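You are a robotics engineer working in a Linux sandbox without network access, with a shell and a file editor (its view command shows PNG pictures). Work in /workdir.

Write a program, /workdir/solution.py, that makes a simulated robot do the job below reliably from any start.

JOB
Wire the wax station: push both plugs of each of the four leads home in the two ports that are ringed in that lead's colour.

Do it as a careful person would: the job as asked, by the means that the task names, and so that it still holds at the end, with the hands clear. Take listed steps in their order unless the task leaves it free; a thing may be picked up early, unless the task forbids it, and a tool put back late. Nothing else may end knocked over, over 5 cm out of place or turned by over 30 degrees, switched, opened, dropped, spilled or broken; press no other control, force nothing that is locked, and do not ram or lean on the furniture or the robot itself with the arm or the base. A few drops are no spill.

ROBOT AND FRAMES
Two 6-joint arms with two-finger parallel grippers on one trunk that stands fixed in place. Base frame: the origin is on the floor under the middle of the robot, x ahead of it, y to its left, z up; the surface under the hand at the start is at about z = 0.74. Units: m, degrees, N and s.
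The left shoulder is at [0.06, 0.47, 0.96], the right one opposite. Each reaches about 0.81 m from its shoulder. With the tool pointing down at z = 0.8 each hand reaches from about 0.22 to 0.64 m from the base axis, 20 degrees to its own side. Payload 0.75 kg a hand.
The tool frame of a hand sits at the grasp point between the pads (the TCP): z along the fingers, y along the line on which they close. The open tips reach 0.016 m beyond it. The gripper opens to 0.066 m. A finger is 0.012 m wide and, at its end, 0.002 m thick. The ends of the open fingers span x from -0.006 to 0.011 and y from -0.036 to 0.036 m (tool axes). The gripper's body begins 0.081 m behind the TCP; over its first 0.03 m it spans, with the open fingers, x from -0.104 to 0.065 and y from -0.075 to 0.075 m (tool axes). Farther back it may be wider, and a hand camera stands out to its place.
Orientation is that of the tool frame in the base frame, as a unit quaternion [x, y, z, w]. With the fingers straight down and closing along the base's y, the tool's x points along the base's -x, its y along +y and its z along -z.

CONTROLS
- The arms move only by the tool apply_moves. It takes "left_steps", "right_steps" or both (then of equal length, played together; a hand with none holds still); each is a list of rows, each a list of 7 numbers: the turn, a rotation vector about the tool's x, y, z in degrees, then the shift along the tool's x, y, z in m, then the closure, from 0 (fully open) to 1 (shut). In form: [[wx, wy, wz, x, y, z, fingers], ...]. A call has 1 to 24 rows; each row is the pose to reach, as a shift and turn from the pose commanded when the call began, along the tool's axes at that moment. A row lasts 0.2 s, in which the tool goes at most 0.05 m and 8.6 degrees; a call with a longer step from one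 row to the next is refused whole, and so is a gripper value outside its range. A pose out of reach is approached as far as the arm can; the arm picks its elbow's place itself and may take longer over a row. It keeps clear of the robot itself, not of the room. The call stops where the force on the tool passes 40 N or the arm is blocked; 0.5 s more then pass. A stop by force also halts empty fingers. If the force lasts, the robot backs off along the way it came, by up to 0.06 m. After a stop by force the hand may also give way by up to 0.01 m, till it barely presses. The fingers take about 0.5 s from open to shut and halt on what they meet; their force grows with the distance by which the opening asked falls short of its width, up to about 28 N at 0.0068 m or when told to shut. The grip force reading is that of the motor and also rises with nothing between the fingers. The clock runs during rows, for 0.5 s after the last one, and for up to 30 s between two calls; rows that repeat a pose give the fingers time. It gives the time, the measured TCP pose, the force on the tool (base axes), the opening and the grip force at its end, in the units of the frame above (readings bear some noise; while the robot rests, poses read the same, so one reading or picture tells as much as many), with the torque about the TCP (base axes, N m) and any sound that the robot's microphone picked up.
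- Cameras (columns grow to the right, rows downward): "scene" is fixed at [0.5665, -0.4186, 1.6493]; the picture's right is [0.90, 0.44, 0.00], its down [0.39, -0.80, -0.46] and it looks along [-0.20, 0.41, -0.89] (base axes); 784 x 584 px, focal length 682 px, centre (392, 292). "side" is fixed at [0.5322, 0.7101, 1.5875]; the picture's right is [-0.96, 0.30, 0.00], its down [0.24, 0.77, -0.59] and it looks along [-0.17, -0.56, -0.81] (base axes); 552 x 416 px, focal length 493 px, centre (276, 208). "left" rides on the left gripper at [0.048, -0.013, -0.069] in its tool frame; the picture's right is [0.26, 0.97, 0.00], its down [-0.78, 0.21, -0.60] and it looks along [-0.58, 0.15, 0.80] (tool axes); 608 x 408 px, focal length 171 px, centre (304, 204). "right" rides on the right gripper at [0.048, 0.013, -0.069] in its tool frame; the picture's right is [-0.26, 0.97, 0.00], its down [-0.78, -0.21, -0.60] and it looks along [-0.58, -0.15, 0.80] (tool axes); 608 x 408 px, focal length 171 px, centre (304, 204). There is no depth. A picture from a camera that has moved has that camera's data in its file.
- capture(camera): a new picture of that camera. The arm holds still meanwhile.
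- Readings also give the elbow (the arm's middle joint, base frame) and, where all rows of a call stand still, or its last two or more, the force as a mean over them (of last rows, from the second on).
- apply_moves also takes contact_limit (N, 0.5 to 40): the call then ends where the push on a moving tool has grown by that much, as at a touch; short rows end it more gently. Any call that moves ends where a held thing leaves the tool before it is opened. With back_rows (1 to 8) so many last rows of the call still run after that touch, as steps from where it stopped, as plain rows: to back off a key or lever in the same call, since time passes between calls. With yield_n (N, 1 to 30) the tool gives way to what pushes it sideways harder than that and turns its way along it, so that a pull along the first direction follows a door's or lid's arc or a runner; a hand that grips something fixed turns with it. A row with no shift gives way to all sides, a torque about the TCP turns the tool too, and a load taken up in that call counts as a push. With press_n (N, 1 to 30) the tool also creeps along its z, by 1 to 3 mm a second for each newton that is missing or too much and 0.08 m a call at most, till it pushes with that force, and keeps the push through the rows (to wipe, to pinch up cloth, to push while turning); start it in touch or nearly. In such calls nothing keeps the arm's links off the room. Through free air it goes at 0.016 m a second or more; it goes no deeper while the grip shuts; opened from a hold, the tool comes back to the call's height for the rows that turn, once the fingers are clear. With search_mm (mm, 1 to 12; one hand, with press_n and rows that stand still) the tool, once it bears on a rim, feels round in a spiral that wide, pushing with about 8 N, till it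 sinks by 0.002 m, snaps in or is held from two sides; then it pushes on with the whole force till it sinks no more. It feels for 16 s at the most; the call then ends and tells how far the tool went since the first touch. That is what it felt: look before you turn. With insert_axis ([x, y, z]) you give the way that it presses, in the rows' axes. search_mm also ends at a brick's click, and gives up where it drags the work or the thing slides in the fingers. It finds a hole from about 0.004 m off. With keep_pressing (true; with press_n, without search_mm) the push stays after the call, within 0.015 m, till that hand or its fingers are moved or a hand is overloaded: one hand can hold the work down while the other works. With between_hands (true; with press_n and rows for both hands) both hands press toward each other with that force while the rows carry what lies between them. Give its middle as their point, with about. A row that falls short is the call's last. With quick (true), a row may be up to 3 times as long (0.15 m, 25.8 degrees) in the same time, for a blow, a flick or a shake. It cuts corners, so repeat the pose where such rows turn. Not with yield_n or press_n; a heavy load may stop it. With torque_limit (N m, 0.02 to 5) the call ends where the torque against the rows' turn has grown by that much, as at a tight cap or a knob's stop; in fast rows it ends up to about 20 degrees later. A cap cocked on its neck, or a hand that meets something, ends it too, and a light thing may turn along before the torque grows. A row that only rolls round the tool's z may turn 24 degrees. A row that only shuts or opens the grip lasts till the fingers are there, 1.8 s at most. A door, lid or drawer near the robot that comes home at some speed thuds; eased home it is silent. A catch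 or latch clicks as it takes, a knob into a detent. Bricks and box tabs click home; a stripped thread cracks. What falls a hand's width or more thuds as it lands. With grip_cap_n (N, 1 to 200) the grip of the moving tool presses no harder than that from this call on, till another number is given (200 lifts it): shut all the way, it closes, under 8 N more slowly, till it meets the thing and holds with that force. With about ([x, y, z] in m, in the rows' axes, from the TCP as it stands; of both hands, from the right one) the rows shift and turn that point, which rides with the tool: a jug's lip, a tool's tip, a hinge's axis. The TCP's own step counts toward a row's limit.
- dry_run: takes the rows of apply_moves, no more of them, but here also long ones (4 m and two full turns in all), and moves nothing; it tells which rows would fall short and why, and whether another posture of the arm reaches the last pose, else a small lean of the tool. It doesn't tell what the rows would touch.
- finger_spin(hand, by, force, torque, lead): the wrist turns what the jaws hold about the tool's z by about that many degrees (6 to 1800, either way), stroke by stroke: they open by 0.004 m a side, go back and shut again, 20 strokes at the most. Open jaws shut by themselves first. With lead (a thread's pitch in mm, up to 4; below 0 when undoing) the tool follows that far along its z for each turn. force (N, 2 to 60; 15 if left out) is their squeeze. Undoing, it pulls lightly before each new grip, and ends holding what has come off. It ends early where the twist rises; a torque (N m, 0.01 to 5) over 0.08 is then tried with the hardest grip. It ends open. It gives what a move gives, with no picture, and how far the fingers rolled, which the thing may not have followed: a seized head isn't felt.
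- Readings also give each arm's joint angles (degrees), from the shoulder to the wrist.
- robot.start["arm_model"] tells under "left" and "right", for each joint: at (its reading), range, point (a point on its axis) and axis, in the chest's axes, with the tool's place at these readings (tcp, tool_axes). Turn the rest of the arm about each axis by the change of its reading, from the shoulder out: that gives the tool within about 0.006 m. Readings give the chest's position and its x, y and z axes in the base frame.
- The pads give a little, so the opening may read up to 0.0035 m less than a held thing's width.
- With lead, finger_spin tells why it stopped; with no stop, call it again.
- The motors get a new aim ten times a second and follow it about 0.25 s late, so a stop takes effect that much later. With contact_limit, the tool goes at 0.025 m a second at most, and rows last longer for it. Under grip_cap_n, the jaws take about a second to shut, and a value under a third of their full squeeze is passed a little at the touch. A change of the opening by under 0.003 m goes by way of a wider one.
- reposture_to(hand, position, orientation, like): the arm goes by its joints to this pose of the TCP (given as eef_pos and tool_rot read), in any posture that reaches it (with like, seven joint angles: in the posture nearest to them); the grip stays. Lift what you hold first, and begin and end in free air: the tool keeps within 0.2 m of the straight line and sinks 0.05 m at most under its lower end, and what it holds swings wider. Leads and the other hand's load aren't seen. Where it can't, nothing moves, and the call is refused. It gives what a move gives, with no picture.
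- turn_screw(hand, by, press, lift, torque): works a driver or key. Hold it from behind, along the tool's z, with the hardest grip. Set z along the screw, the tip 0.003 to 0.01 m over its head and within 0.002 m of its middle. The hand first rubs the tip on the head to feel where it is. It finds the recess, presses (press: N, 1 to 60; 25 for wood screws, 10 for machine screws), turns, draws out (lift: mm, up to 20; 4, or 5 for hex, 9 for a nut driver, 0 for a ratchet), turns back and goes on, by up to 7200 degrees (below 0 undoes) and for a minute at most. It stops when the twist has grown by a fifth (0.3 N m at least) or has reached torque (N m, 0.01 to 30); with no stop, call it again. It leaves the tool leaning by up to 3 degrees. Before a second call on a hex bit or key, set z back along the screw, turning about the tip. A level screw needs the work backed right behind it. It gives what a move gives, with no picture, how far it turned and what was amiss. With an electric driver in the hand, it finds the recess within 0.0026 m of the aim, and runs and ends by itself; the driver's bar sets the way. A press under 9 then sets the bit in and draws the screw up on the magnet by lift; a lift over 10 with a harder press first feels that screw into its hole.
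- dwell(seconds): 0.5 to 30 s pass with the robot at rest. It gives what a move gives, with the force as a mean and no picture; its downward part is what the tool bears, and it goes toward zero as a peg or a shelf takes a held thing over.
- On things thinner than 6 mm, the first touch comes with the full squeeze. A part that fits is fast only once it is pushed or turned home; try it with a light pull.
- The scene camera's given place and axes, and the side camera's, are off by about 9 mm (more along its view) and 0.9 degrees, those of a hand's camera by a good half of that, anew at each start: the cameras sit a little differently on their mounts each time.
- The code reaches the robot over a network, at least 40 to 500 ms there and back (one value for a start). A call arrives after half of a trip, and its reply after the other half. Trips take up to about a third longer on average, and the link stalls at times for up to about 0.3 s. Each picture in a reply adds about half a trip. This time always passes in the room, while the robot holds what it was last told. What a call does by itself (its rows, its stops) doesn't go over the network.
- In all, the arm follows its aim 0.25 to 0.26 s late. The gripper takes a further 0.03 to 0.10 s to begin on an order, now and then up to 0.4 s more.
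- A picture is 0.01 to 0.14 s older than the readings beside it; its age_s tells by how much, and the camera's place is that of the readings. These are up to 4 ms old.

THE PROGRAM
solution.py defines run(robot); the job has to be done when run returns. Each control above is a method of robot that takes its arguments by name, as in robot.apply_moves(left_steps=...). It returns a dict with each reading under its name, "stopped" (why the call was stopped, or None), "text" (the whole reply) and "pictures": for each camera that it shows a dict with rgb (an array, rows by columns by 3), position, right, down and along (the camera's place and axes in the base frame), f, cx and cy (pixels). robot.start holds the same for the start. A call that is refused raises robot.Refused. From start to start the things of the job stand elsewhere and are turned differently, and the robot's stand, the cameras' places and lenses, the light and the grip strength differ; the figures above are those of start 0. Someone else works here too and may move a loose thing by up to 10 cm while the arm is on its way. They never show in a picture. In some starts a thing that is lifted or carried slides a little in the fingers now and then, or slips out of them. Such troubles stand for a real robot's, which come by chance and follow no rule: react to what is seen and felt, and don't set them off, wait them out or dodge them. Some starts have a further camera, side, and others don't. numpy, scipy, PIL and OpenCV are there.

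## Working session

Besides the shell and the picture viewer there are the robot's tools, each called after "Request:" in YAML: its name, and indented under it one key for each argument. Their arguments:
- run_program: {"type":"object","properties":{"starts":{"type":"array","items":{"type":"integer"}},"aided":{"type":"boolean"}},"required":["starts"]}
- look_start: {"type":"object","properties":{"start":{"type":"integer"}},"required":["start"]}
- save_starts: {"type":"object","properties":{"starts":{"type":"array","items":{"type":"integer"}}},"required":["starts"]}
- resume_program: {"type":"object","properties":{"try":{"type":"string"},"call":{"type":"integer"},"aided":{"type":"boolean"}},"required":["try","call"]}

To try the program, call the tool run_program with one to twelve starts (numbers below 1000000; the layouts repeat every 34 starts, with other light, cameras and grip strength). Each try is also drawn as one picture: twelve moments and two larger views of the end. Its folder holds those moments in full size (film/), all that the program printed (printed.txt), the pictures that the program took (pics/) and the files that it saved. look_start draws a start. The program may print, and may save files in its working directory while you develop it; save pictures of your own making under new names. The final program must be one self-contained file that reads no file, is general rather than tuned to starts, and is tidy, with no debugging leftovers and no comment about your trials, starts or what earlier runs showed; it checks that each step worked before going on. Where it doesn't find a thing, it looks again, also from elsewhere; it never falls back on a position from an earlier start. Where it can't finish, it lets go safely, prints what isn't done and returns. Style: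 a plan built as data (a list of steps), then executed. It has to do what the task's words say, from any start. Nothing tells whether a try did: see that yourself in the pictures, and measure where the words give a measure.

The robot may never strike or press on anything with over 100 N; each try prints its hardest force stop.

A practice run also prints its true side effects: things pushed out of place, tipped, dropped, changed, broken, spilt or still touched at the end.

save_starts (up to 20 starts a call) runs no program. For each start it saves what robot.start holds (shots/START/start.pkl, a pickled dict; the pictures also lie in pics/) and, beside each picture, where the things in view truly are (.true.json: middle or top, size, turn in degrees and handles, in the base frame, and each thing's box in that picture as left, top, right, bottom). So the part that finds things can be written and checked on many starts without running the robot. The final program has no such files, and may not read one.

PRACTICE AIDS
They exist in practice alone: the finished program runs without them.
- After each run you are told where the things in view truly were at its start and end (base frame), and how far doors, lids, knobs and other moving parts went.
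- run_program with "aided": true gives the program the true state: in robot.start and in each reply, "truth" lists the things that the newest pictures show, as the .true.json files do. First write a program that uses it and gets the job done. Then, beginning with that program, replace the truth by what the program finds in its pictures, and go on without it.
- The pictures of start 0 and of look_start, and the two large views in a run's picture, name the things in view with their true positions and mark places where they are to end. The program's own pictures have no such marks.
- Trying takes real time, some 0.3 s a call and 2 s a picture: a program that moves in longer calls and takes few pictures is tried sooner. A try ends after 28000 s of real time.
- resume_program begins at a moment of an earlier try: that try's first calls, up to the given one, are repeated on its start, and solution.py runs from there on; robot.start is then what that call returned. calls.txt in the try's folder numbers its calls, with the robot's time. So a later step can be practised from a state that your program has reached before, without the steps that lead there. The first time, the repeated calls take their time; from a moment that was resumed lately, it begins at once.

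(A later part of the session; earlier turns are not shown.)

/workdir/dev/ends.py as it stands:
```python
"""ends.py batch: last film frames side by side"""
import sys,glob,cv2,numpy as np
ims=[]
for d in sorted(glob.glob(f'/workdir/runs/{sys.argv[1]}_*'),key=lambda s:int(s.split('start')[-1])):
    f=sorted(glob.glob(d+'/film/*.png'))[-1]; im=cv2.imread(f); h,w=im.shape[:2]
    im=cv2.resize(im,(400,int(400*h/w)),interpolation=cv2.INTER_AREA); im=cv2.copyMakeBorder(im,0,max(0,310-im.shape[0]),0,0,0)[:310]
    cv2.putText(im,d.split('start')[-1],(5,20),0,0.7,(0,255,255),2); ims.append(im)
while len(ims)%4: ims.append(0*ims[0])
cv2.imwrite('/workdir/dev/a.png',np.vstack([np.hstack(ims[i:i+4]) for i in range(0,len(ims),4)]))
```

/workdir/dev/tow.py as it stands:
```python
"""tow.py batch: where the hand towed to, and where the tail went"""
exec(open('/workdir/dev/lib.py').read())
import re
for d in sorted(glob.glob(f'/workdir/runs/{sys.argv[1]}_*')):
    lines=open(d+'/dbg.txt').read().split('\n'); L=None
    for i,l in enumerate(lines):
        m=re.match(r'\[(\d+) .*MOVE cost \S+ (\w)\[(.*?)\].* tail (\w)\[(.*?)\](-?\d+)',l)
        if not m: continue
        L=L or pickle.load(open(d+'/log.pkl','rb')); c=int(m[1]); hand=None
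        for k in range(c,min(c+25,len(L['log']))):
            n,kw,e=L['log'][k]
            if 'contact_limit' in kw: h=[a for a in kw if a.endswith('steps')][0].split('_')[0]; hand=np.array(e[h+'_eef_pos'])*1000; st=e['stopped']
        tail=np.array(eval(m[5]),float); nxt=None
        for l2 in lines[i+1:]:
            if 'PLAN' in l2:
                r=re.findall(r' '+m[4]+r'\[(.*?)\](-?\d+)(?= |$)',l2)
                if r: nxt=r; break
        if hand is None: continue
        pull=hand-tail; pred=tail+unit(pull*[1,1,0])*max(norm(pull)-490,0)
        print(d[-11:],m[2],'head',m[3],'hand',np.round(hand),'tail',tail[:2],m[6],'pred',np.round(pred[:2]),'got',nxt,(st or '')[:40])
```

```bash
cd /workdir; cat src/30_vision.py src/40_table.py
```

```text
# ---------------------------------------------------------------- seeing

def sample(image, pixels):
    return ndimage.map_coordinates(image, [pixels[..., 1], pixels[..., 0]], order=1, mode="nearest")


class View:
    """A hand camera's picture, with the joint angles at which it was taken."""

    def __init__(self, arm, picture):
        self.arm, self.gap = arm, arm.gap
        self.rgb = picture["rgb"].astype(np.float32) / 255
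        self.focal, self.middle = picture["f"], np.array([picture["cx"], picture["cy"]]) - 0.5
        place, turn = camera_mount(arm.side)
        axes = np.c_[picture["right"], picture["down"], picture["along"]] @ turn.T
        self.joints = inverse(arm.side, np.array(picture["position"]) - axes @ place, axes)
        hue, saturation, value = cv2.split(cv2.cvtColor(self.rgb, cv2.COLOR_RGB2HSV))
        hue = (hue + 60) % 360 - 60
        vivid = (saturation > 0.42) & (saturation * value > 0.12)
        self.masks = {colour: vivid & (hue > low) & (hue < high) for colour, (low, high) in HUES.items()}
        self.locate()

    def locate(self):
        self.position, self.axes = camera_pose(self.arm.side, self.joints, self.arm.errors)

    def signal(self, colour, gamma=2.2):
        return self.rgb ** gamma @ np.float32(TINTS[colour])

    def body(self, colour, clear):
        """Where a thing of this colour may be: where it shows, and less surely behind fingers and leads."""
        return np.float32(np.maximum(self.masks[colour], 0.6 * np.max([1 - clear, *self.masks.values()], axis=0)))

    def project(self, points):
        local = (points - self.position) @ self.axes
        return self.middle + self.focal * local[..., :2] / np.maximum(local[..., 2:], 1e-3)

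    def clear(self, fingers=(1, -1), plugs=(), margin=2):
        """Mask of the part of the picture that these fingers and plugs do not hide."""
        position, axes = self.arm.pose(self.joints)
        mask = np.zeros(self.rgb.shape[:2], np.uint8)
        mask[1:-1, 1:-1] = 1
        solids = [position + finger_points(self.gap, side) @ axes.T for side in fingers]
        solids += [points for points in (plug.points(PLUG_WHOLE) for plug in plugs)
                   if ((points - self.position) @ self.axes[:, 2]).min() > 0.01]
        for points in solids:
            cv2.fillConvexPoly(mask, cv2.convexHull(np.int32(np.round(self.project(points)))), 0)
        return cv2.erode(mask, np.ones((2 * margin + 1,) * 2, np.uint8))

    def local_rays(self, pixels):
        flat = (pixels - self.middle) / self.focal
        return np.concatenate([flat, np.ones_like(flat[..., :1])], axis=-1)


def ellipse_through(points):
    """Middle and the matrix that maps the unit circle onto the ellipse."""
    middle, size, angle = cv2.fitEllipse(np.float32(points))
    return np.array(middle), about(Z, angle * DEG)[:2, :2] * np.array(size) / 2


def circle(count):
    angles = np.arange(count) * 2 * np.pi / count
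    return np.c_[np.cos(angles), np.sin(angles)]


def ring_edges(signal, contour):
    """Sub-pixel points on the inner and outer edge of a whole ring, or None if it is no ring."""
    middle, shape = ellipse_through(contour)
    if not 4 < min(norm(shape.T)) <= max(norm(shape.T)) < 65:
        return None
    spokes, scale = circle(24) @ shape.T, np.linspace(0.25, 1.4, 47)
    profile = sample(signal, middle + spokes[:, None] * scale[:, None])
    profile -= np.median(profile[:, (scale > 0.72) & (scale < 0.9)].max(axis=1)) / 2
    on, rows = profile > 0, np.arange(len(spokes))
    if on[:, 0].any() or on[:, -1].any() or not on.any(axis=1).all():
        return None
    first, last = on.argmax(axis=1), len(scale) - 1 - on[:, ::-1].argmax(axis=1)
    inner, outer = (scale[k] + (scale[k + step] - scale[k]) * profile[rows, k]
                    / (profile[rows, k] - profile[rows, k + step]) for k, step in ((first, -1), (last, 1)))
    edges = middle + spokes * np.array([inner, outer])[..., None]
    middle, shape = ellipse_through(edges[1])
    rough = norm((edges[1] - middle) @ np.linalg.pinv(shape).T).std()
    ratio = inner / outer
    return edges[:, ::2] if rough < 0.025 and 0.4 < np.median(ratio) < 0.7 and ratio.std() < 0.07 else None


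@dataclass(eq=False)
class Sighting:
    """A ring in one picture: rays to its inner and outer edge, in the camera's axes."""
    side: int
    joints: np.ndarray
    focal: float
    colour: str
    rays: np.ndarray

    def place(self, errors):
        """Where the ring is, going by its apparent size."""
        rim = unit(self.rays[1])
        distance = 2 * RING_RADII[1] / norm(rim - np.roll(rim, len(rim) // 2, axis=0)).max()
        position, axes = camera_pose(self.side, self.joints, errors)
        return position + distance * axes @ unit(rim.mean(axis=0))


def find_rings(view):
    for colour, mask in view.masks.items():
        signal = view.signal(colour)
        contours, tree = cv2.findContours(np.uint8(mask), cv2.RETR_CCOMP, cv2.CHAIN_APPROX_NONE)
        for k, contour in enumerate(contours):
            has_hole = tree[0, k, 2] >= 0 and tree[0, k, 3] < 0
            edges = ring_edges(signal, contour) if has_hole and len(contour) >= 24 else None
            if edges is not None:
                yield Sighting(view.arm.side, view.joints, view.focal, colour, view.local_rays(edges))


@dataclass(eq=False)
class Port:
    """A port. Its state is "empty", "loose" or "home" as last seen, or calls for an inspection:
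    at once if it is "unsure", at the end if it is "pushed"."""
    colour: str
    position: np.ndarray
    axis: np.ndarray = field(default_factory=X.copy)
    sightings: list = field(default_factory=list)
    state: str = "empty"
    snapped: bool = False

    @property
    def filled(self):
        return self.state != "empty"

    def plug(self, depth=0.0):
        """A plug in line with the port, its front at this depth behind the face."""
        return Plug(self.colour, self.position + (depth - PLUG_HALF) * self.axis, frame_along(self.axis))

    def gauge(self, plug):
        """How deep a plug's front is behind the face, and its offset from the port's axis."""
        offset = plug.centre + PLUG_HALF * plug.axes[:, 0] - self.position
        return offset @ self.axis, offset - offset @ self.axis * self.axis


class Row:
    """The row of ports, and the calibration of the arms on their rings."""

    def __init__(self, arms):
        self.arms, self.ports, self.strays = arms, [], []
        self.table, self.inward, self.blur = 0.74, X, 0.2

    def note(self, view):
        self.strays += find_rings(view)

    def discover(self):
        """Takes the two best attested places of each colour as its ports; tells if all are found."""
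        ports = []
        for colour in HUES:
            places = np.array([s.place(self.arms[s.side].errors) for s in self.strays if s.colour == colour])
            places = places.reshape(-1, 3)
            places = places[abs(places[:, 2] - self.table - PORT_HEIGHT) < 0.05]
            for _ in range(2):
                near = norm(places[:, None] - places) < 0.05
                if near.sum(axis=1).max(initial=0) < 2:
                    return False
                ports.append(Port(colour, np.median(places[near[near.sum(axis=1).argmax()]], axis=0)))
                places = places[norm(places - ports[-1].position) > 0.08]
        self.ports = sorted(ports, key=lambda port: -port.position[1])
        return True

    def free(self, colour):
        return [port for port in self.ports if port.colour == colour and not port.filled]

    def distance(self, plug):
        """How far a plug is in front of the ports."""
        return (self.ports[0].position - plug.centre) @ self.inward

    def aside(self, position):
        """How far a place is from the middle of the row, to either side."""
        return abs(position[..., 1] - (self.ports[0].position[1] + self.ports[-1].position[1]) / 2)

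    def calibrate(self, reach=0.02):
        """Fits the ports' places and the arms' errors to the edges of all rings seen."""
        for sighting in list(self.strays):
            place = sighting.place(self.arms[sighting.side].errors)
            for port in self.ports:
                if port.colour == sighting.colour and not port.filled and norm(port.position - place) < reach:
                    port.sightings.append(sighting)
                    self.strays.remove(sighting)
                    break
        owner, seen = zip(*[(k, s) for k, port in enumerate(self.ports) for s in port.sightings])
        owner, count = np.array(owner), len(self.ports)
        sides, joints, focal, rays = (np.array([getattr(s, name) for s in seen])
                                      for name in ("side", "joints", "focal", "rays"))
        spread = np.r_[np.array([1, 1.5, 1.5, 3, 3, 3]) * DEG, [0.004] * 3, [0.5 * DEG] * 3]

        def unpack(x):
            return dict(zip(self.arms, x[:24].reshape(2, 12))), x[24:-1].reshape(count, 4), x[-1]

        def row_yaw(places):
            return -np.arctan(np.polyfit(places[:, 1], places[:, 0], 1)[0])

        def misfit(x):
            errors, places, blur = unpack(x)
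            origin, world = np.zeros((len(seen), 3)), np.zeros_like(rays)
            for side in self.arms:
                own = sides == side
                origin[own], axes = camera_pose(side, joints[own], errors[side])
                world[own] = rays[own] @ transposed(axes)[:, None]
            normal = about(Z, places[owner, 3])[:, None, None, :, 0]
            centre = (places[owner, :3] - origin)[:, None, None]
            facing = (world * normal).sum(axis=-1)
            depth = (centre * normal).sum(axis=-1) / facing
            hits = world * depth[..., None] - centre
            radial = unit(hits - hits.mean(axis=2, keepdims=True))
            scale = focal[:, None, None] / depth * facing / norm(np.cross(np.cross(normal, radial), world))
            pixels = ((hits * radial).sum(axis=-1) - RING_RADII[:, None]) * abs(scale) + np.array([[blur], [-blur]])
            return np.r_[(pixels / (1 + (pixels / 0.8) ** 2) ** 0.25).ravel(), x[:24] / np.tile(spread, 2),
                         np.diff(places[:, 2]) / 0.0004, (places[:, 3] - row_yaw(places)) / DEG, blur / 0.3]

        start = np.r_[np.ravel([arm.errors for arm in self.arms.values()]),
                      np.ravel([[*port.position, heading(port.axis)] for port in self.ports]), self.blur]
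        errors, places, self.blur = unpack(least_squares(misfit, start, x_scale="jac", ftol=1e-5, max_nfev=25).x)
        for side, arm in self.arms.items():
            arm.errors = errors[side]
        for port, place in zip(self.ports, places):
            port.position, port.axis = place[:3], about(Z, place[3])[:, 0]
        self.table, self.inward = places[:, 2].mean() - PORT_HEIGHT, about(Z, row_yaw(places))[:, 0]


def barrel(*sections):
    """Points on circles round the x axis, each given by its place on the axis and its radius."""
    return np.vstack([np.c_[np.full(32, place), radius * circle(32)] for place, radius in sections])


PLUG_BODY = barrel((-PLUG_HALF, PLUG_RADIUS), (PLUG_HALF, PLUG_RADIUS))
PLUG_BOOT = barrel((-PLUG_HALF, 0.0045), (-PLUG_HALF - BOOT_LENGTH, 0.003))
PLUG_WHOLE = np.vstack([PLUG_BODY, PLUG_BOOT, barrel((PLUG_HALF + 0.014, 0.002))])


def outline(solid, pixels, count):
    """Evenly spaced points of a convex solid on its outline in a picture, with the outward normals."""
    corner = cv2.convexHull(np.float32(pixels), returnPoints=False)[:, 0]
    following = np.roll(corner, -1)
    sides = pixels[following] - pixels[corner]
    way = np.r_[0, np.cumsum(norm(sides))]
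    edge, share = np.divmod(np.interp(np.arange(count) * way[-1] / count, way, np.arange(len(way))), 1)
    edge = edge.astype(int)
    points = solid[corner[edge]] + share[:, None] * (solid[following[edge]] - solid[corner[edge]])
    return points, unit(sides[edge][:, ::-1] * [1, -1])


def depth_inside(corners, pixels):
    """How far pixels lie inside the convex hull of corners; negative outside."""
    hull = cv2.convexHull(np.float32(corners))
    return np.array([cv2.pointPolygonTest(hull, (float(u), float(v)), True) for u, v in pixels])


def trace(signal, pixels, normals, reach):
    """How far along each normal the signal falls most steeply, and by how much."""
    steps = np.arange(-reach - 2, reach + 2.1, 0.25)
    profile = sample(signal, pixels[:, None] + normals[:, None] * steps[:, None])
    fall = -ndimage.gaussian_filter1d(profile, 2.5, axis=1, order=1, mode="nearest") * 10
    beyond = np.roll(profile, -8, axis=1).clip(0)
    score = (fall - beyond) * (1 - 0.4 * (steps / reach) ** 2)
    peak = (fall >= np.roll(fall, 1, axis=1)) & (fall >= np.roll(fall, -1, axis=1)) & (abs(steps) <= reach)
    best = np.where(peak, score, -9).argmax(axis=1).clip(1, len(steps) - 2)
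    rows = np.arange(len(pixels))
    before, top, after = (fall[rows, best + k] for k in (-1, 0, 1))
    offset = steps[best] + 0.125 * np.clip((after - before) / np.maximum(2 * top - before - after, 1e-6), -1, 1)
    return offset, np.where(peak[rows, best], top - beyond[rows, best], 0)


def robust_step(x, slope, miss, trust, reach):
    """Gauss-Newton step on edge distances in pixels, for unknowns with a standard normal prior."""
    weight = trust / (1 + (miss / (0.3 * reach)) ** 2) ** 2
    return x + np.linalg.solve(slope * weight @ slope.T + np.eye(len(x)), slope * weight @ miss - x)


@dataclass(eq=False)
class Plug:
    """The middle of a plug's body, and its axes with x towards the pin."""
    colour: str
    centre: np.ndarray
    axes: np.ndarray
    fresh: bool = True

    def moved(self, position, axes):
        return Plug(self.colour, position + axes @ self.centre, axes @ self.axes)

    def seen_from(self, position, axes):
        return self.moved(-axes.T @ position, axes.T)

    def points(self, solid):
        return self.centre + solid @ self.axes.T

    def resembles(self, other):
        return self.colour == other.colour and norm(self.centre[:2] - other.centre[:2]) < 0.025


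def fit_plug(view, guess, spread, clear, starts=((0, 0, 0, 0, 0),), reaches=(6, 4, 2.5, 2, 2)):
    """Fits a plug's outline to the clear part of a picture; gives it and the share of outline found.

    spread is the uncertainty of the guess: along its three axes, then in turn about its y and z.
    starts are the departures from the guess, in the same terms, from which the fit is tried.
    """
    signal, spread = view.signal(guess.colour, gamma=1.4), np.array(spread)

    def place(x):
        return Plug(guess.colour, (x * spread)[:3], rot(np.r_[0, (x * spread)[3:]])).moved(guess.centre, guess.axes)

    def show(x, solid):
        return view.project(place(x).points(solid))

    def fit(x):
        for reach in reaches:
            body, boot = show(x, PLUG_BODY), show(x, PLUG_BOOT)
            (on_body, body_out), (on_boot, boot_out) = outline(PLUG_BODY, body, 64), outline(PLUG_BOOT, boot, 24)
            keep = np.r_[depth_inside(boot, show(x, on_body)) < -1.5,
                         (depth_inside(body, show(x, on_boot)) < -1.5) & (on_boot[:, 0] > PLUG_BOOT[-1, 0] + 0.001)]
            points, normals = np.r_[on_body, on_boot], np.r_[body_out, boot_out]
            keep &= sample(clear, show(x, points)) > 0
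            if keep.sum() < 20:
                return -np.inf, 0.0, x
            points, normals = points[keep], normals[keep]
            offset, strength = trace(signal, show(x, points), normals, reach)
            edges, trust = show(x, points) + offset[:, None] * normals, np.clip(strength / 0.04 - 0.5, 0, 1)
            for _ in range(3):
                pixels = show(x, points)
                miss = ((edges - pixels) * normals).sum(axis=1)
                slope = np.array([((show(x + 1e-3 * e, points) - pixels) * normals).sum(axis=1) for e in np.eye(5)])
                x = robust_step(x, slope * 1e3, miss, trust, reach)
        found = float(np.mean(trust * np.exp(-(miss / 1.2) ** 2)))
        return found - 0.004 * x @ x, found, x

    _, found, x = max((fit(np.array(start) / spread) for start in starts), key=lambda result: result[0])
    return place(x), found


def patch(along, across):
    """Points that fill a rectangle given in millimetres, on both sides of a plug's axis."""
    half = lattice(*(np.arange(a, b + 0.1, 1.5) for a, b in (along, across))) / 1000
    return np.r_[half, half * [1, -1]]


def colour_share(view, layer, plug, points):
    """Mean of a layer of the picture over points along and beside a plug's axis, as it faces the camera."""
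    axis, ray = plug.axes[..., 0], unit(plug.centre - view.position)
    side = np.cross(axis, ray)
    cap = PLUG_RADIUS * abs((axis * ray).sum(axis=-1)) / np.maximum(norm(side), 0.3)
    along = points[:, 0] + cap[..., None] * np.clip(points[:, 0] / PLUG_HALF, -1, 1) * 0.75
    places = plug.centre[..., None, :] + along[..., None] * axis[..., None, :] + points[:, 1:] * unit(side)[..., None, :]
    return sample(layer, view.project(places)).mean(axis=-1)


PLUG_FILL = patch((-12, 12), (0.75, 5.25))[::2]
PLUG_SURROUND = [(patch((-12, 12), (7.5, 9))[::2], 0.8), (patch((16, 19), (1.5, 4.5)), 0.4),
                 (patch((-20, -15.5), (5.5, 7)), 0.3)]


def fill(view, plug, clear):
    """How much of a plug's body shows its colour; what is hidden counts in part."""
    return colour_share(view, view.body(plug.colour, clear), plug, PLUG_FILL)


def fit_raised_plug(view, guess, clear):
    """Like fit_plug, for a plug that may rest on other leads: it first tries poses far and wide."""
    own, body = cv2.blur(np.float32(view.masks[guess.colour]), (3, 3)), view.body(guess.colour, clear)
    random, size = np.random.default_rng(0), np.array([0.008, 0.008, 0.008, 0.3, 0.25])
    best, results = np.array([[0, 0, 0.008, 0, 0]]), []
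    for count, shrink in ((3000, 1), (1500, 0.3), (1500, 0.12)):
        x = best[np.arange(count) % len(best)] + shrink * size * random.standard_normal((count, 5))
        x[:, 2] = np.maximum(x[:, 2], PLUG_HALF * abs(x[:, 3]) - 0.001)
        plugs = Plug(guess.colour, guess.centre + x[:, :3] @ guess.axes.T, guess.axes @ rot(np.c_[0 * x[:, 0], x[:, 3:]]))
        score = colour_share(view, body, plugs, PLUG_FILL) + 0.2 * colour_share(view, body, plugs, patch((-22, -16), (1, 1)))
        score -= sum(weight * colour_share(view, own, plugs, points) for points, weight in PLUG_SURROUND)
        order = np.argsort(-score)[:30]
        best = x[order]
    for k in order[::5]:
        start = Plug(guess.colour, plugs.centre[k], plugs.axes[k])
        results.append(fit_plug(view, start, (0.003, 0.003, 0.003, 0.12, 0.1), clear, reaches=(4, 2.5, 2)))
    return max(results, key=lambda result: result[1])


def fit_loose_plug(view, guess, clear, **options):
    """Fits a plug at the guessed height and, if that fits poorly, raised.

    Gives a list of the fits, each with how surely it shows a plug rather than a loop of lead.
    """
    def judged(plug, share):
        return plug, share * np.clip((fill(view, plug, clear) - 0.5) / 0.35, 0, 1)

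    fits = [judged(*fit_plug(view, guess, (0.004, 0.004, 0.0018, 0.06, 0.12), clear, **options))]
    if fits[0][1] < 0.8 and max(fill(view, plug, clear) for plug in (guess, fits[0][0])) > 0.6:
        plug, share = fit_raised_plug(view, guess, clear)
        fits.append(judged(plug, share - 0.08))
    return fits


def ring_offset(view, port, clear):
    """How far a port truly lies from its reckoned place, within its face, from the arcs in view."""
    across = frame_along(port.axis)[:, 1:].T
    spokes = np.r_[circle(48), circle(48)] @ across
    radii, outward = np.repeat(RING_RADII, 48)[:, None], np.repeat([-1e-4, 1e-4], 48)[:, None]
    points = port.position + radii * spokes
    pixels = view.project(points)
    tangent = view.project(points + 1e-4 * np.cross(port.axis, spokes)) - pixels
    normals = unit(tangent[:, ::-1] * [1, -1])
    normals *= np.sign(((view.project(points + outward * spokes) - pixels) * normals).sum(axis=1))[:, None]
    offset, strength = trace(view.signal(port.colour), pixels, normals, 4)
    trust = np.clip(strength / 0.02 - 0.5, 0, 1) * (sample(clear, pixels) > 0)
    slope = np.array([((view.project(points + 0.001 * way) - pixels) * normals).sum(axis=1) for way in across])
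    x = np.zeros(2)
    for reach in (8, 5, 3, 2, 2):
        x = robust_step(x, slope, offset - x @ slope, trust, reach)
    return 0.001 * x @ across


# ---------------------------------------------------------------- the table

# Where a plug lying along x shows its colour from above, and where it does not.
PLUG_PATTERN = [(patch((-12, 12), (1.5, 4.5)), 1.0), (patch((-25, -16), (0.75, 0.75)), 0.35),
                (patch((17, 23), (1.5, 4.5)), -0.35), (patch((-12, 12), (10.5, 12)), -0.5),
                (patch((-23, -18.5), (6.5, 8)), -0.2)]


class Table:
    """What lies on the table: a map of the leads' colours from above, and the loose plugs."""
    CELL, CORNER, SHAPE = 0.0015, np.array([0.14, -0.81]), (380, 1080)

    def __init__(self, row):
        self.row, self.plugs, self.doubts = row, [], []
        self.cover = {colour: np.zeros(self.SHAPE, np.float32) for colour in HUES}

    def read(self, layer, places):
        return sample(layer, ((places[..., :2] - self.CORNER) / self.CELL)[..., ::-1])

    def blocks(self):
        """The devices, seated plugs and the robot's stand, as (origin, axes, low corner, high corner)."""
        ports = self.row.ports
        blocks = [(np.zeros(3), np.eye(3), (-0.3, -0.8, 0.7), (0.175, 0.8, 0.833))]
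        blocks += [(shoulder(side), np.eye(3), (-width, -width, -0.2), (width, width, top))
                   for side in NAMES for width, top in ((0.118, -0.105), (0.07, 0.08))]
        if not ports:
            return blocks + [(np.zeros(3), np.eye(3), (0.46, -0.8, 0.7), (0.8, 0.8, 0.92))]
        for port in ports:
            place = port.position, frame_along(port.axis)
            blocks.append((*place, (0, -0.049, -0.1), (0.12, 0.049, 0.042)))
            if min(norm(port.position - end.position) for end in (ports[0], ports[-1])) < 0.08:
                blocks.append((*place, (0.014, -0.04, -0.1), (0.12, 0.04, 0.125)))
            if port.filled:
                blocks.append((*place, (-0.05, -0.008, -0.012), (0, 0.008, 0.008)))
        return blocks

    def clearance(self, points):
        """Least distance of each set of points from all that stands fixed, the table aside."""
        least = np.inf
        for origin, axes, low, high in self.blocks():
            local = (points - origin) @ axes
            beyond = np.maximum(low - local, local - high)
            least = np.minimum(least, (norm(beyond.clip(0)) + beyond.max(axis=-1).clip(max=0)).min(axis=-1))
        return least

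    def study(self, view):
        """Brings the map and the list of loose plugs up to date where the picture shows the table."""
        level = self.row.table + PLUG_RADIUS
        cells = self.CORNER + self.CELL * np.moveaxis(np.indices(self.SHAPE), 0, -1)
        near = norm(cells - view.position[:2]) < 1.1 * (view.position[2] - level)
        points = np.c_[cells[near], np.full(near.sum(), level)]
        clear = view.clear(plugs=[port.plug() for port in self.row.ports if port.filled])
        pixels = view.project(points)
        shown = (sample(clear, pixels) > 0) & (self.clearance(points[:, None]) > 0)
        seen = np.zeros(self.SHAPE, bool)
        seen[near] = shown
        for colour, mask in view.masks.items():
            self.cover[colour][seen] = sample(np.float32(mask), pixels[shown])
        found = [pair for colour in HUES if self.row.free(colour) for pair in self.find_plugs(view, clear, colour, seen)]
        kept = [plug for plug in self.plugs
                if not sample(clear, view.project(plug.points(PLUG_WHOLE))).all()
                or not self.read(np.float32(near), plug.points(PLUG_WHOLE)).all()]
        self.plugs = []
        for plug, _ in sorted(found + [(plug, 0.65) for plug in kept], key=lambda pair: -pair[1]):
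            same = [other for other in self.plugs if other.colour == plug.colour]
            apart = all(norm(other.centre - plug.centre) > (0.04 if plug in kept or other in kept else 0.012)
                        for other in same)
            if apart and len(same) < len(self.row.free(plug.colour)):
                self.plugs.append(plug)

    def find_plugs(self, view, clear, colour, seen):
        """Plugs of one colour in the part of the map just seen, each with how sure it is."""
        own = self.cover[colour] * seen
        body = np.maximum(own, 0.7 * np.max(list(self.cover.values()), axis=0))
        thick = (cv2.blur(own, (7, 7)) > 0.72)
        labels, count = ndimage.label(thick)
        turns = about(Z, np.arange(36) * 10 * DEG)
        nudges = lattice(np.arange(-9, 10, 1.5), np.arange(-9, 10, 1.5)) / 1000
        for cell in ndimage.center_of_mass(thick, labels, range(1, count + 1)):
            middles = self.CORNER + self.CELL * np.array(cell) + nudges
            score = sum(weight * self.read(body if weight > 0 else own,
                                           middles[:, None, None] + points @ transposed(turns[:, :2, :2])).mean(axis=-1)
                        for points, weight in PLUG_PATTERN)
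            where, turn = np.unravel_index(score.argmax(), score.shape)
            if score.max() > 0.85:
                guess = Plug(colour, np.r_[middles[where], self.row.table + PLUG_RADIUS], turns[turn])
                fits = fit_loose_plug(view, guess, clear, reaches=(3, 2, 2))
                plug, sureness = fits[0][0], max(sureness for _, sureness in fits)
                if sureness > min(0.42 + 0.12 * sum(plug.resembles(doubt) for doubt in self.doubts), 0.7):
                    yield plug, sureness

    def crowding(self, plug, points, own_from=0.0):
        """Share of these points, in a plug's own axes, on which leads lie; its own only so far out."""
        turn = frame_along(plug.axes[..., 0])[..., :2, :2]
        places = plug.centre[..., None, :2] + points @ transposed(turn)
        layers = [self.read(layer, places) * ((abs(points[:, 1]) >= own_from) | (colour != plug.colour))
                  for colour, layer in self.cover.items()]
        return np.max(layers, axis=0).mean(axis=-1)
```

```bash
cd /workdir; python3 dev/ends.py 017; python3 dev/tow.py 017 | tail -60; cat dev/hook.py; ls runs/017_start18 runs/017_start18/film
```

```text
017_start10 r head 362, 320, 745 hand [256. 549. 817.] tail [ 466. -153.] -69 pred [395.  83.] got [('366, 82, 746', '-75')] 
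017_start10 b head 363, -132, 745 hand [ 244. -518.  898.] tail [472. 324.] 62 pred [369. -58.] got [('361, -78, 745', '61')] 
017_start10 y head 340, 389, 745 hand [376. 548. 981.] tail [384. -96.] -75 pred [382. 100.] got [('351, 129, 745', '-91')] 
017_start10 g head 322, -178, 745 hand [ 336. -461.  822.] tail [250. 304.] 94 pred [282.  22.] got [('288, 39, 745', '100')] 
017_start11 b head 463, 337, 746 hand [288. 456. 823.] tail [ 490. -148.] -85 pred [442.  -4.] got [('496, -97, 745', '-84')] 
017_start11 b head 502, -30, 785 hand [ 242. -512. 1014.] tail [496. -97.] -84 pred [ 462. -153.] got [('414, -234, 745', '15')] 
017_start11 y head 357, 419, 745 hand [ 256.  535. 1021.] tail [392. -74.] -89 pred [350. 113.] got [('361, 160, 745', '-57')] 
017_start11 g head 280, -356, 745 hand [ 248. -459.  825.] tail [334. 132.] 83 pred [318.  20.] got [('321, 33, 745', '71')] 
017_start11 r head 337, 277, 745 hand [351. 561. 860.] tail [ 361. -221.] -94 pred [357.  79.] got [('365, 497, 745', '82')] 
017_start13 y head 443, 390, 741 hand [295. 453. 902.] tail [ 480. -102.] -86 pred [443.   9.] got [('455, 27, 742', '-54')] 
017_start13 g head 368, 201, 741 hand [266. 335. 819.] tail [ 498. -259.] -80 pred [ 443. -117.] got [('410, -104, 741', '-40')] 
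017_start13 b head 394, -425, 742 hand [ 294. -612.  818.] tail [395.  67.] 88 pred [ 365. -132.] got [('380, -109, 741', '46')] 
017_start13 r head 286, 318, 741 hand [388. 447. 818.] tail [ 297. -176.] -89 pred [318. -33.] got [('303, -65, 741', '-60')] 
017_start15 b head 445, -172, 741 hand [ 266. -508.  817.] tail [474. 296.] 93 pred [388. -37.] got [('426, -58, 741', '49')] 
017_start15 r head 359, 290, 741 hand [382. 550. 817.] tail [ 285. -198.] -98 pred [319.  68.] got [('313, 20, 741', '-61')] 
017_start15 y head 408, -153, 741 hand [ 268. -290.  820.] tail [447. 318.] 105 pred [405. 175.] got [('437, 146, 741', '105')] 
017_start15 y head 324, -123, 741 hand [ 258.  559. 1017.] tail [437. 146.] 105 pred [422. 181.] got [('297, 261, 741', '-101')] 
017_start16 y head 419, -53, 746 hand [ 354. -105.  936.] tail [509. 430.] 77 pred [481. 335.] got [('478, 301, 745', '73')] 
017_start16 g head 312, -176, 745 hand [ 261. -441.  817.] tail [442. 294.] 73 pred [378.  32.] got [('368, 13, 745', '79')] 
017_start16 r head 267, 392, 745 hand [283. 557. 820.] tail [310. -99.] -85 pred [303.  72.] got [('305, 38, 745', '-62')] 
017_start16 b head 368, -224, 745 hand [ 269. -511.  823.] tail [412. 241.] 48 pred [360. -34.] got [('371, -224, 745', '-76')] 
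017_start16 b head 371, -224, 745 hand [ 269. -511.  823.] tail [411. 240.] 49 pred [359. -34.] got [('346, -440, 746', '-75')] 
017_start18 b head 402, -262, 742 hand [ 306. -514.  813.] tail [233. 145.] 158 pred [252. -31.] got [('282, -36, 743', '113')] 
017_start18 y head 352, 276, 741 hand [343. 560. 946.] tail [ 338. -206.] -84 pred [340.  97.] got [('364, 118, 742', '-69')] 
017_start18 r head 249, 343, 742 hand [382. 555. 824.] tail [ 304. -151.] -87 pred [329.  72.] got [('313, 53, 742', '-81')] 
017_start18 g head 261, -332, 742 hand [ 308. -469.  816.] tail [273. 156.] 104 pred [281.  16.] got [('281, 29, 742', '89')] 
017_start19 r head 281, 466, 747 hand [247. 558. 979.] tail [397.  -7.] -80 pred [361. 127.] got [('393, 165, 747', '-70')] 
017_start19 b head 266, -228, 747 hand [ 261. -504.  821.] tail [313. 262.] 84 pred [294. -18.] got [('305, 5, 747', '28')] 
017_start19 y head 362, 327, 748 hand [252. 569. 981.] tail [ 392. -163.] -88 pred [337. 123.] got [('324, 497, 748', '72')] 
017_start20 b head 459, 273, 748 hand [256. 415. 824.] tail [ 476. -208.] -89 pred [418. -43.] got [('443, -60, 748', '-78')] 
017_start20 r head 450, 379, 749 hand [257. 553. 863.] tail [320. -97.] -105 pred [303.  75.] got [('357, 105, 749', '-93')] 
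017_start20 y head 371, 373, 749 hand [ 285.  535. 1020.] tail [459. -87.] -86 pred [402. 116.] got [('383, 163, 749', '-30')] 
017_start20 g head 298, -182, 748 hand [ 265. -455.  823.] tail [350. 305.] 83 pred [319.  28.] got [('324, 27, 748', '73')] 
017_start21 y head 383, 423, 745 hand [254. 540. 982.] tail [497. -54.] -82 pred [424. 125.] got [('411, 144, 745', '-67')] 
017_start21 b head 457, -241, 745 hand [ 356. -510.  824.] tail [431. 228.] 127 pred [405. -26.] got [('399, 28, 745', '37')] 
017_start21 g head 453, -133, 745 hand [ 354. -474.  822.] tail [300. 207.] 121 pred [316.  10.] got [('350, 26, 744', '62')] 
017_start22 r head 403, 545, 745 hand [383. 658. 906.] tail [491.  59.] -80 pred [466. 197.] got [('450, 197, 745', '-87')] 
017_start22 y head 406, 472, 745 hand [321. 655. 944.] tail [416. -16.] -101 pred [386. 198.] got [('377, 215, 745', '-34')] 
017_start22 b head 415, 358, 745 hand [265. 478. 824.] tail [ 426. -136.] -94 pred [388.   8.] got [('421, 54, 745', '-130')] 
017_start23 r head 385, 497, 747 hand [ 254.  597. 1019.] tail [513.  26.] -74 pred [433. 202.] got [('423, 233, 747', '-65')] 
017_start23 y head 495, 595, 747 hand [ 348.  636. 1021.] tail [438. 128.] -73 pred [422. 221.] got [('413, 231, 747', '-72')] 
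017_start23 b head 374, -206, 746 hand [ 319. -412.  820.] tail [437. 283.] 81 pred [400.  68.] got [('397, 75, 746', '43')] 
017_start23 g head 291, -107, 746 hand [ 318. -376.  821.] tail [334. 384.] 85 pred [328. 110.] got [('316, 114, 746', '80')] 
017_start29 y head 468, 481, 745 hand [253. 552. 899.] tail [499. -12.] -87 pred [441. 120.] got [('456, 145, 745', '-41')] 
017_start29 r head 345, 366, 745 hand [251. 549. 815.] tail [451. -85.] -39 pred [397.  85.] got [('375, 80, 745', '-66')] 
017_start29 b head 382, -240, 745 hand [ 380. -511.  817.] tail [315. 230.] 123 pred [338. -26.] got [('382, 10, 744', '36')] 
017_start29 g head 260, -347, 744 hand [ 386. -446.  821.] tail [252. 146.] 91 pred [279.  27.] got [('258, 40, 744', '101')] 


# ================================================================ development only
import builtins, pickle, time, traceback, io, zlib, glob
np.set_printoptions(precision=1, suppress=True, linewidth=200)
DEV = dict(log=[], pics=0, t=0.0, snaps={}, fits=[], views={})
RESUME = None
def dbg(*a):
    with open('dbg.txt', 'a') as f: builtins.print(f"[{len(DEV['log'])} t={DEV['t']:.0f} p={DEV['pics']}]", *a, file=f)
def print(*a): builtins.print(*a); dbg('**', *a)
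class Recorder:
    def __init__(s, robot): s._r = robot; s.start = robot.start; s.Refused = robot.Refused; DEV['robot'] = s
    def __getattr__(s, name):
        def call(**kw):
            r = getattr(s._r, name)(**kw); e = dict(r); e['pictures'] = {}
            for c, p in r['pictures'].items():
                DEV['pics'] += 1; e['pictures'][c] = dict(p, rgb=cv2.imencode('.png', p['rgb'], [cv2.IMWRITE_PNG_COMPRESSION, 1])[1])
            DEV['t'] = r.get('t', DEV['t']); DEV['log'].append((name, kw, e))
            if name == 'apply_moves': DEV['last'] = r
            if r['stopped']: dbg('STOP', r['stopped'][:70])
            if r.get('heard'): dbg('HEARD', r['heard'])
            x = [l for l in r['text'].split('\n') if l and not l.startswith(('left', 'right', 'chest', 't:', 'heard', 'stop'))]
            if x and name == 'apply_moves': dbg('TEXT', x)
            return r
        return call
class _P(pickle.Pickler):
    def persistent_id(s, o):
        if isinstance(o, type) and o in (Job, Arm, Row, Table, Plug, Port, Sighting, Grip, Move, View): return ('cls', o.__name__)
        if isinstance(o, Recorder): return ('robot', 0)
        if isinstance(o, Grip) and o in GRIPS: return ('grip', GRIPS.index(o))
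class _U(pickle.Unpickler):
    def persistent_load(s, p): return globals()[p[1]] if p[0] == 'cls' else DEV.get('robot') if p[0] == 'robot' else GRIPS[p[1] % len(GRIPS)]
def thaw(b): return _U(io.BytesIO(zlib.decompress(b))).load()
def wrap(owner, name, after=None, before=None):
    f = globals()[name] if owner is None else getattr(owner, name)
    def g(*a, **k):
        if before: before(*a, **k)
        r = f(*a, **k)
        if after: after(r, *a, **k)
        return r
    g.__name__ = name
    globals().__setitem__(name, g) if owner is None else setattr(owner, name, g)
mm = lambda v: np.asarray(v) * 1000
def desc(p): return f"{p.colour[0]}{np.round(mm(p.centre)).astype(int).tolist()}{heading(p.axes[:, 0]) / DEG:.0f}{'' if p.fresh else '?'}"
def _snap(job):
    if RESUME and not DEV.get('resumed'):
        DEV['resumed'] = True; old = thaw(pickle.load(open(glob.glob(f'/workdir/runs/{RESUME[0]}*')[0] + '/log.pkl', 'rb'))['snaps'][RESUME[1]]); job.__dict__.update(old.__dict__)
    v, job.views = job.views, []; b = io.BytesIO(); _P(b).dump(job); job.views = v; DEV['snaps'][len(DEV['log'])] = zlib.compress(b.getvalue(), 1); DEV['job'] = job
wrap(Job, 'next_plan', lambda r, job: dbg('PLAN', *dict.fromkeys(s[0].__name__ for s in r), '|', *map(desc, job.table.plugs)), _snap)
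wrap(Job, 'begin', None, lambda job, m: dbg(f"MOVE cost {m.cost:.2f}", desc(m.plug), f"port y {m.port.position[1]:.3f} hold", mm(m.grip.hold.centre), f"tilt {np.arcsin(m.grip.hold.axes[2, 0]) / DEG:.0f} roll {m.grip.roll / DEG:.0f} gap {m.grip.gap} seat", m.roll if m.roll is None else round(m.roll / DEG), 'tail', m.tail and desc(m.tail.plug) + '!' * int(m.tail.stuck), 'crowd %.2f' % job.table.crowding(m.plug, m.grip.footprint, 0.0095)))
def _cal(r, job):
    for p in job.row.ports: dbg(p.colour, mm(p.position), '%.1f' % (heading(p.axis) / DEG), len(p.sightings))
    for a in job.arms.values(): dbg(a.errors[:6] / DEG, mm(a.errors[6:9]), a.errors[9:] / DEG)
wrap(Job, 'calibrate', _cal)
wrap(Arm, 'look', lambda v, arm: DEV['views'].__setitem__(DEV['pics'], (arm.side, arm.errors.copy())))
def _fit(r, view, guess, spread, clear, starts=(0,), **k):
    DEV['fits'].append(dict(pic=DEV['pics'], colour=guess.colour, guess=(guess.centre, guess.axes), fit=(r[0].centre, r[0].axes), share=r[1], multi=len(starts) > 1))
    if len(starts) > 1: d = r[0].seen_from(guess.centre, guess.axes); dbg('  fit', mm(d.centre), f"pitch {np.arcsin(d.axes[2, 0]) / DEG:.1f} yaw {heading(d.axes[:, 0]) / DEG:.1f} share {r[1]:.2f}")
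wrap(None, 'fit_plug', _fit)
wrap(None, 'ring_offset', lambda r, *a: dbg('  ring', mm(r)))
wrap(Arm, 'settle', lambda r, arm, p, R, *a, **k: dbg('  settled', mm(arm.pose()[0] - p), 'sag', arm.sag / DEG, 'q', np.round(arm.joints / DEG)))
def _adv(r, arm, p, R, on, force=0, **k):
    port = min(DEV['job'].row.ports, key=lambda q: norm(q.position - p)); F = DEV['last'][arm.name + '_force']
    if arm.hold is not None and abs(on[2]) < 0.1: h = arm.hold.moved(*arm.pose()); dbg('  feed', force * np.sign(on[0]), mm(h.centre + PLUG_HALF * h.axes[:, 0] - port.position), 'F', F)
    else: dbg('  down', mm(arm.pose()[0] - p), 'F', F)
wrap(Arm, 'advance', _adv)
wrap(Arm, 'grip', lambda r, arm, gap: dbg('  gap %.1f' % mm(arm.gap)) if gap == 0 else 0)
wrap(Job, 'go', lambda r, job, arm, p, R, **k: dbg('  went', arm.name, np.round(mm(p)), 'off', mm(arm.pose()[0] - p)))
wrap(Job, 'tow', lambda r, job, m: dbg('towed to', np.round(mm(m.arm.pose()[0])), 'tail', desc(m.tail.plug)))
_run = run
def run(robot):
    t0 = time.time()
    try: _run(Recorder(robot))
    except BaseException: dbg(traceback.format_exc()); raise
    finally:
        dbg('END real %.0f cpu %.0f' % (time.time() - t0, time.process_time()))
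        pickle.dump(dict(start={k: v for k, v in robot.start.items()}, **{k: DEV[k] for k in ('log', 'snaps', 'fits', 'views')}), open('log.pkl', 'wb'))
runs/017_start18:
calls.txt
dbg.txt
film
film.png
log.pkl
pics
printed.txt
solution.py

runs/017_start18/film:
00_0s.png
01_28s.png
02_55s.png
03_89s.png
04_125s.png
05_159s.png
06_204s.png
07_257s.png
08_320s.png
09_374s.png
10_473s.png
11_583s.png
```

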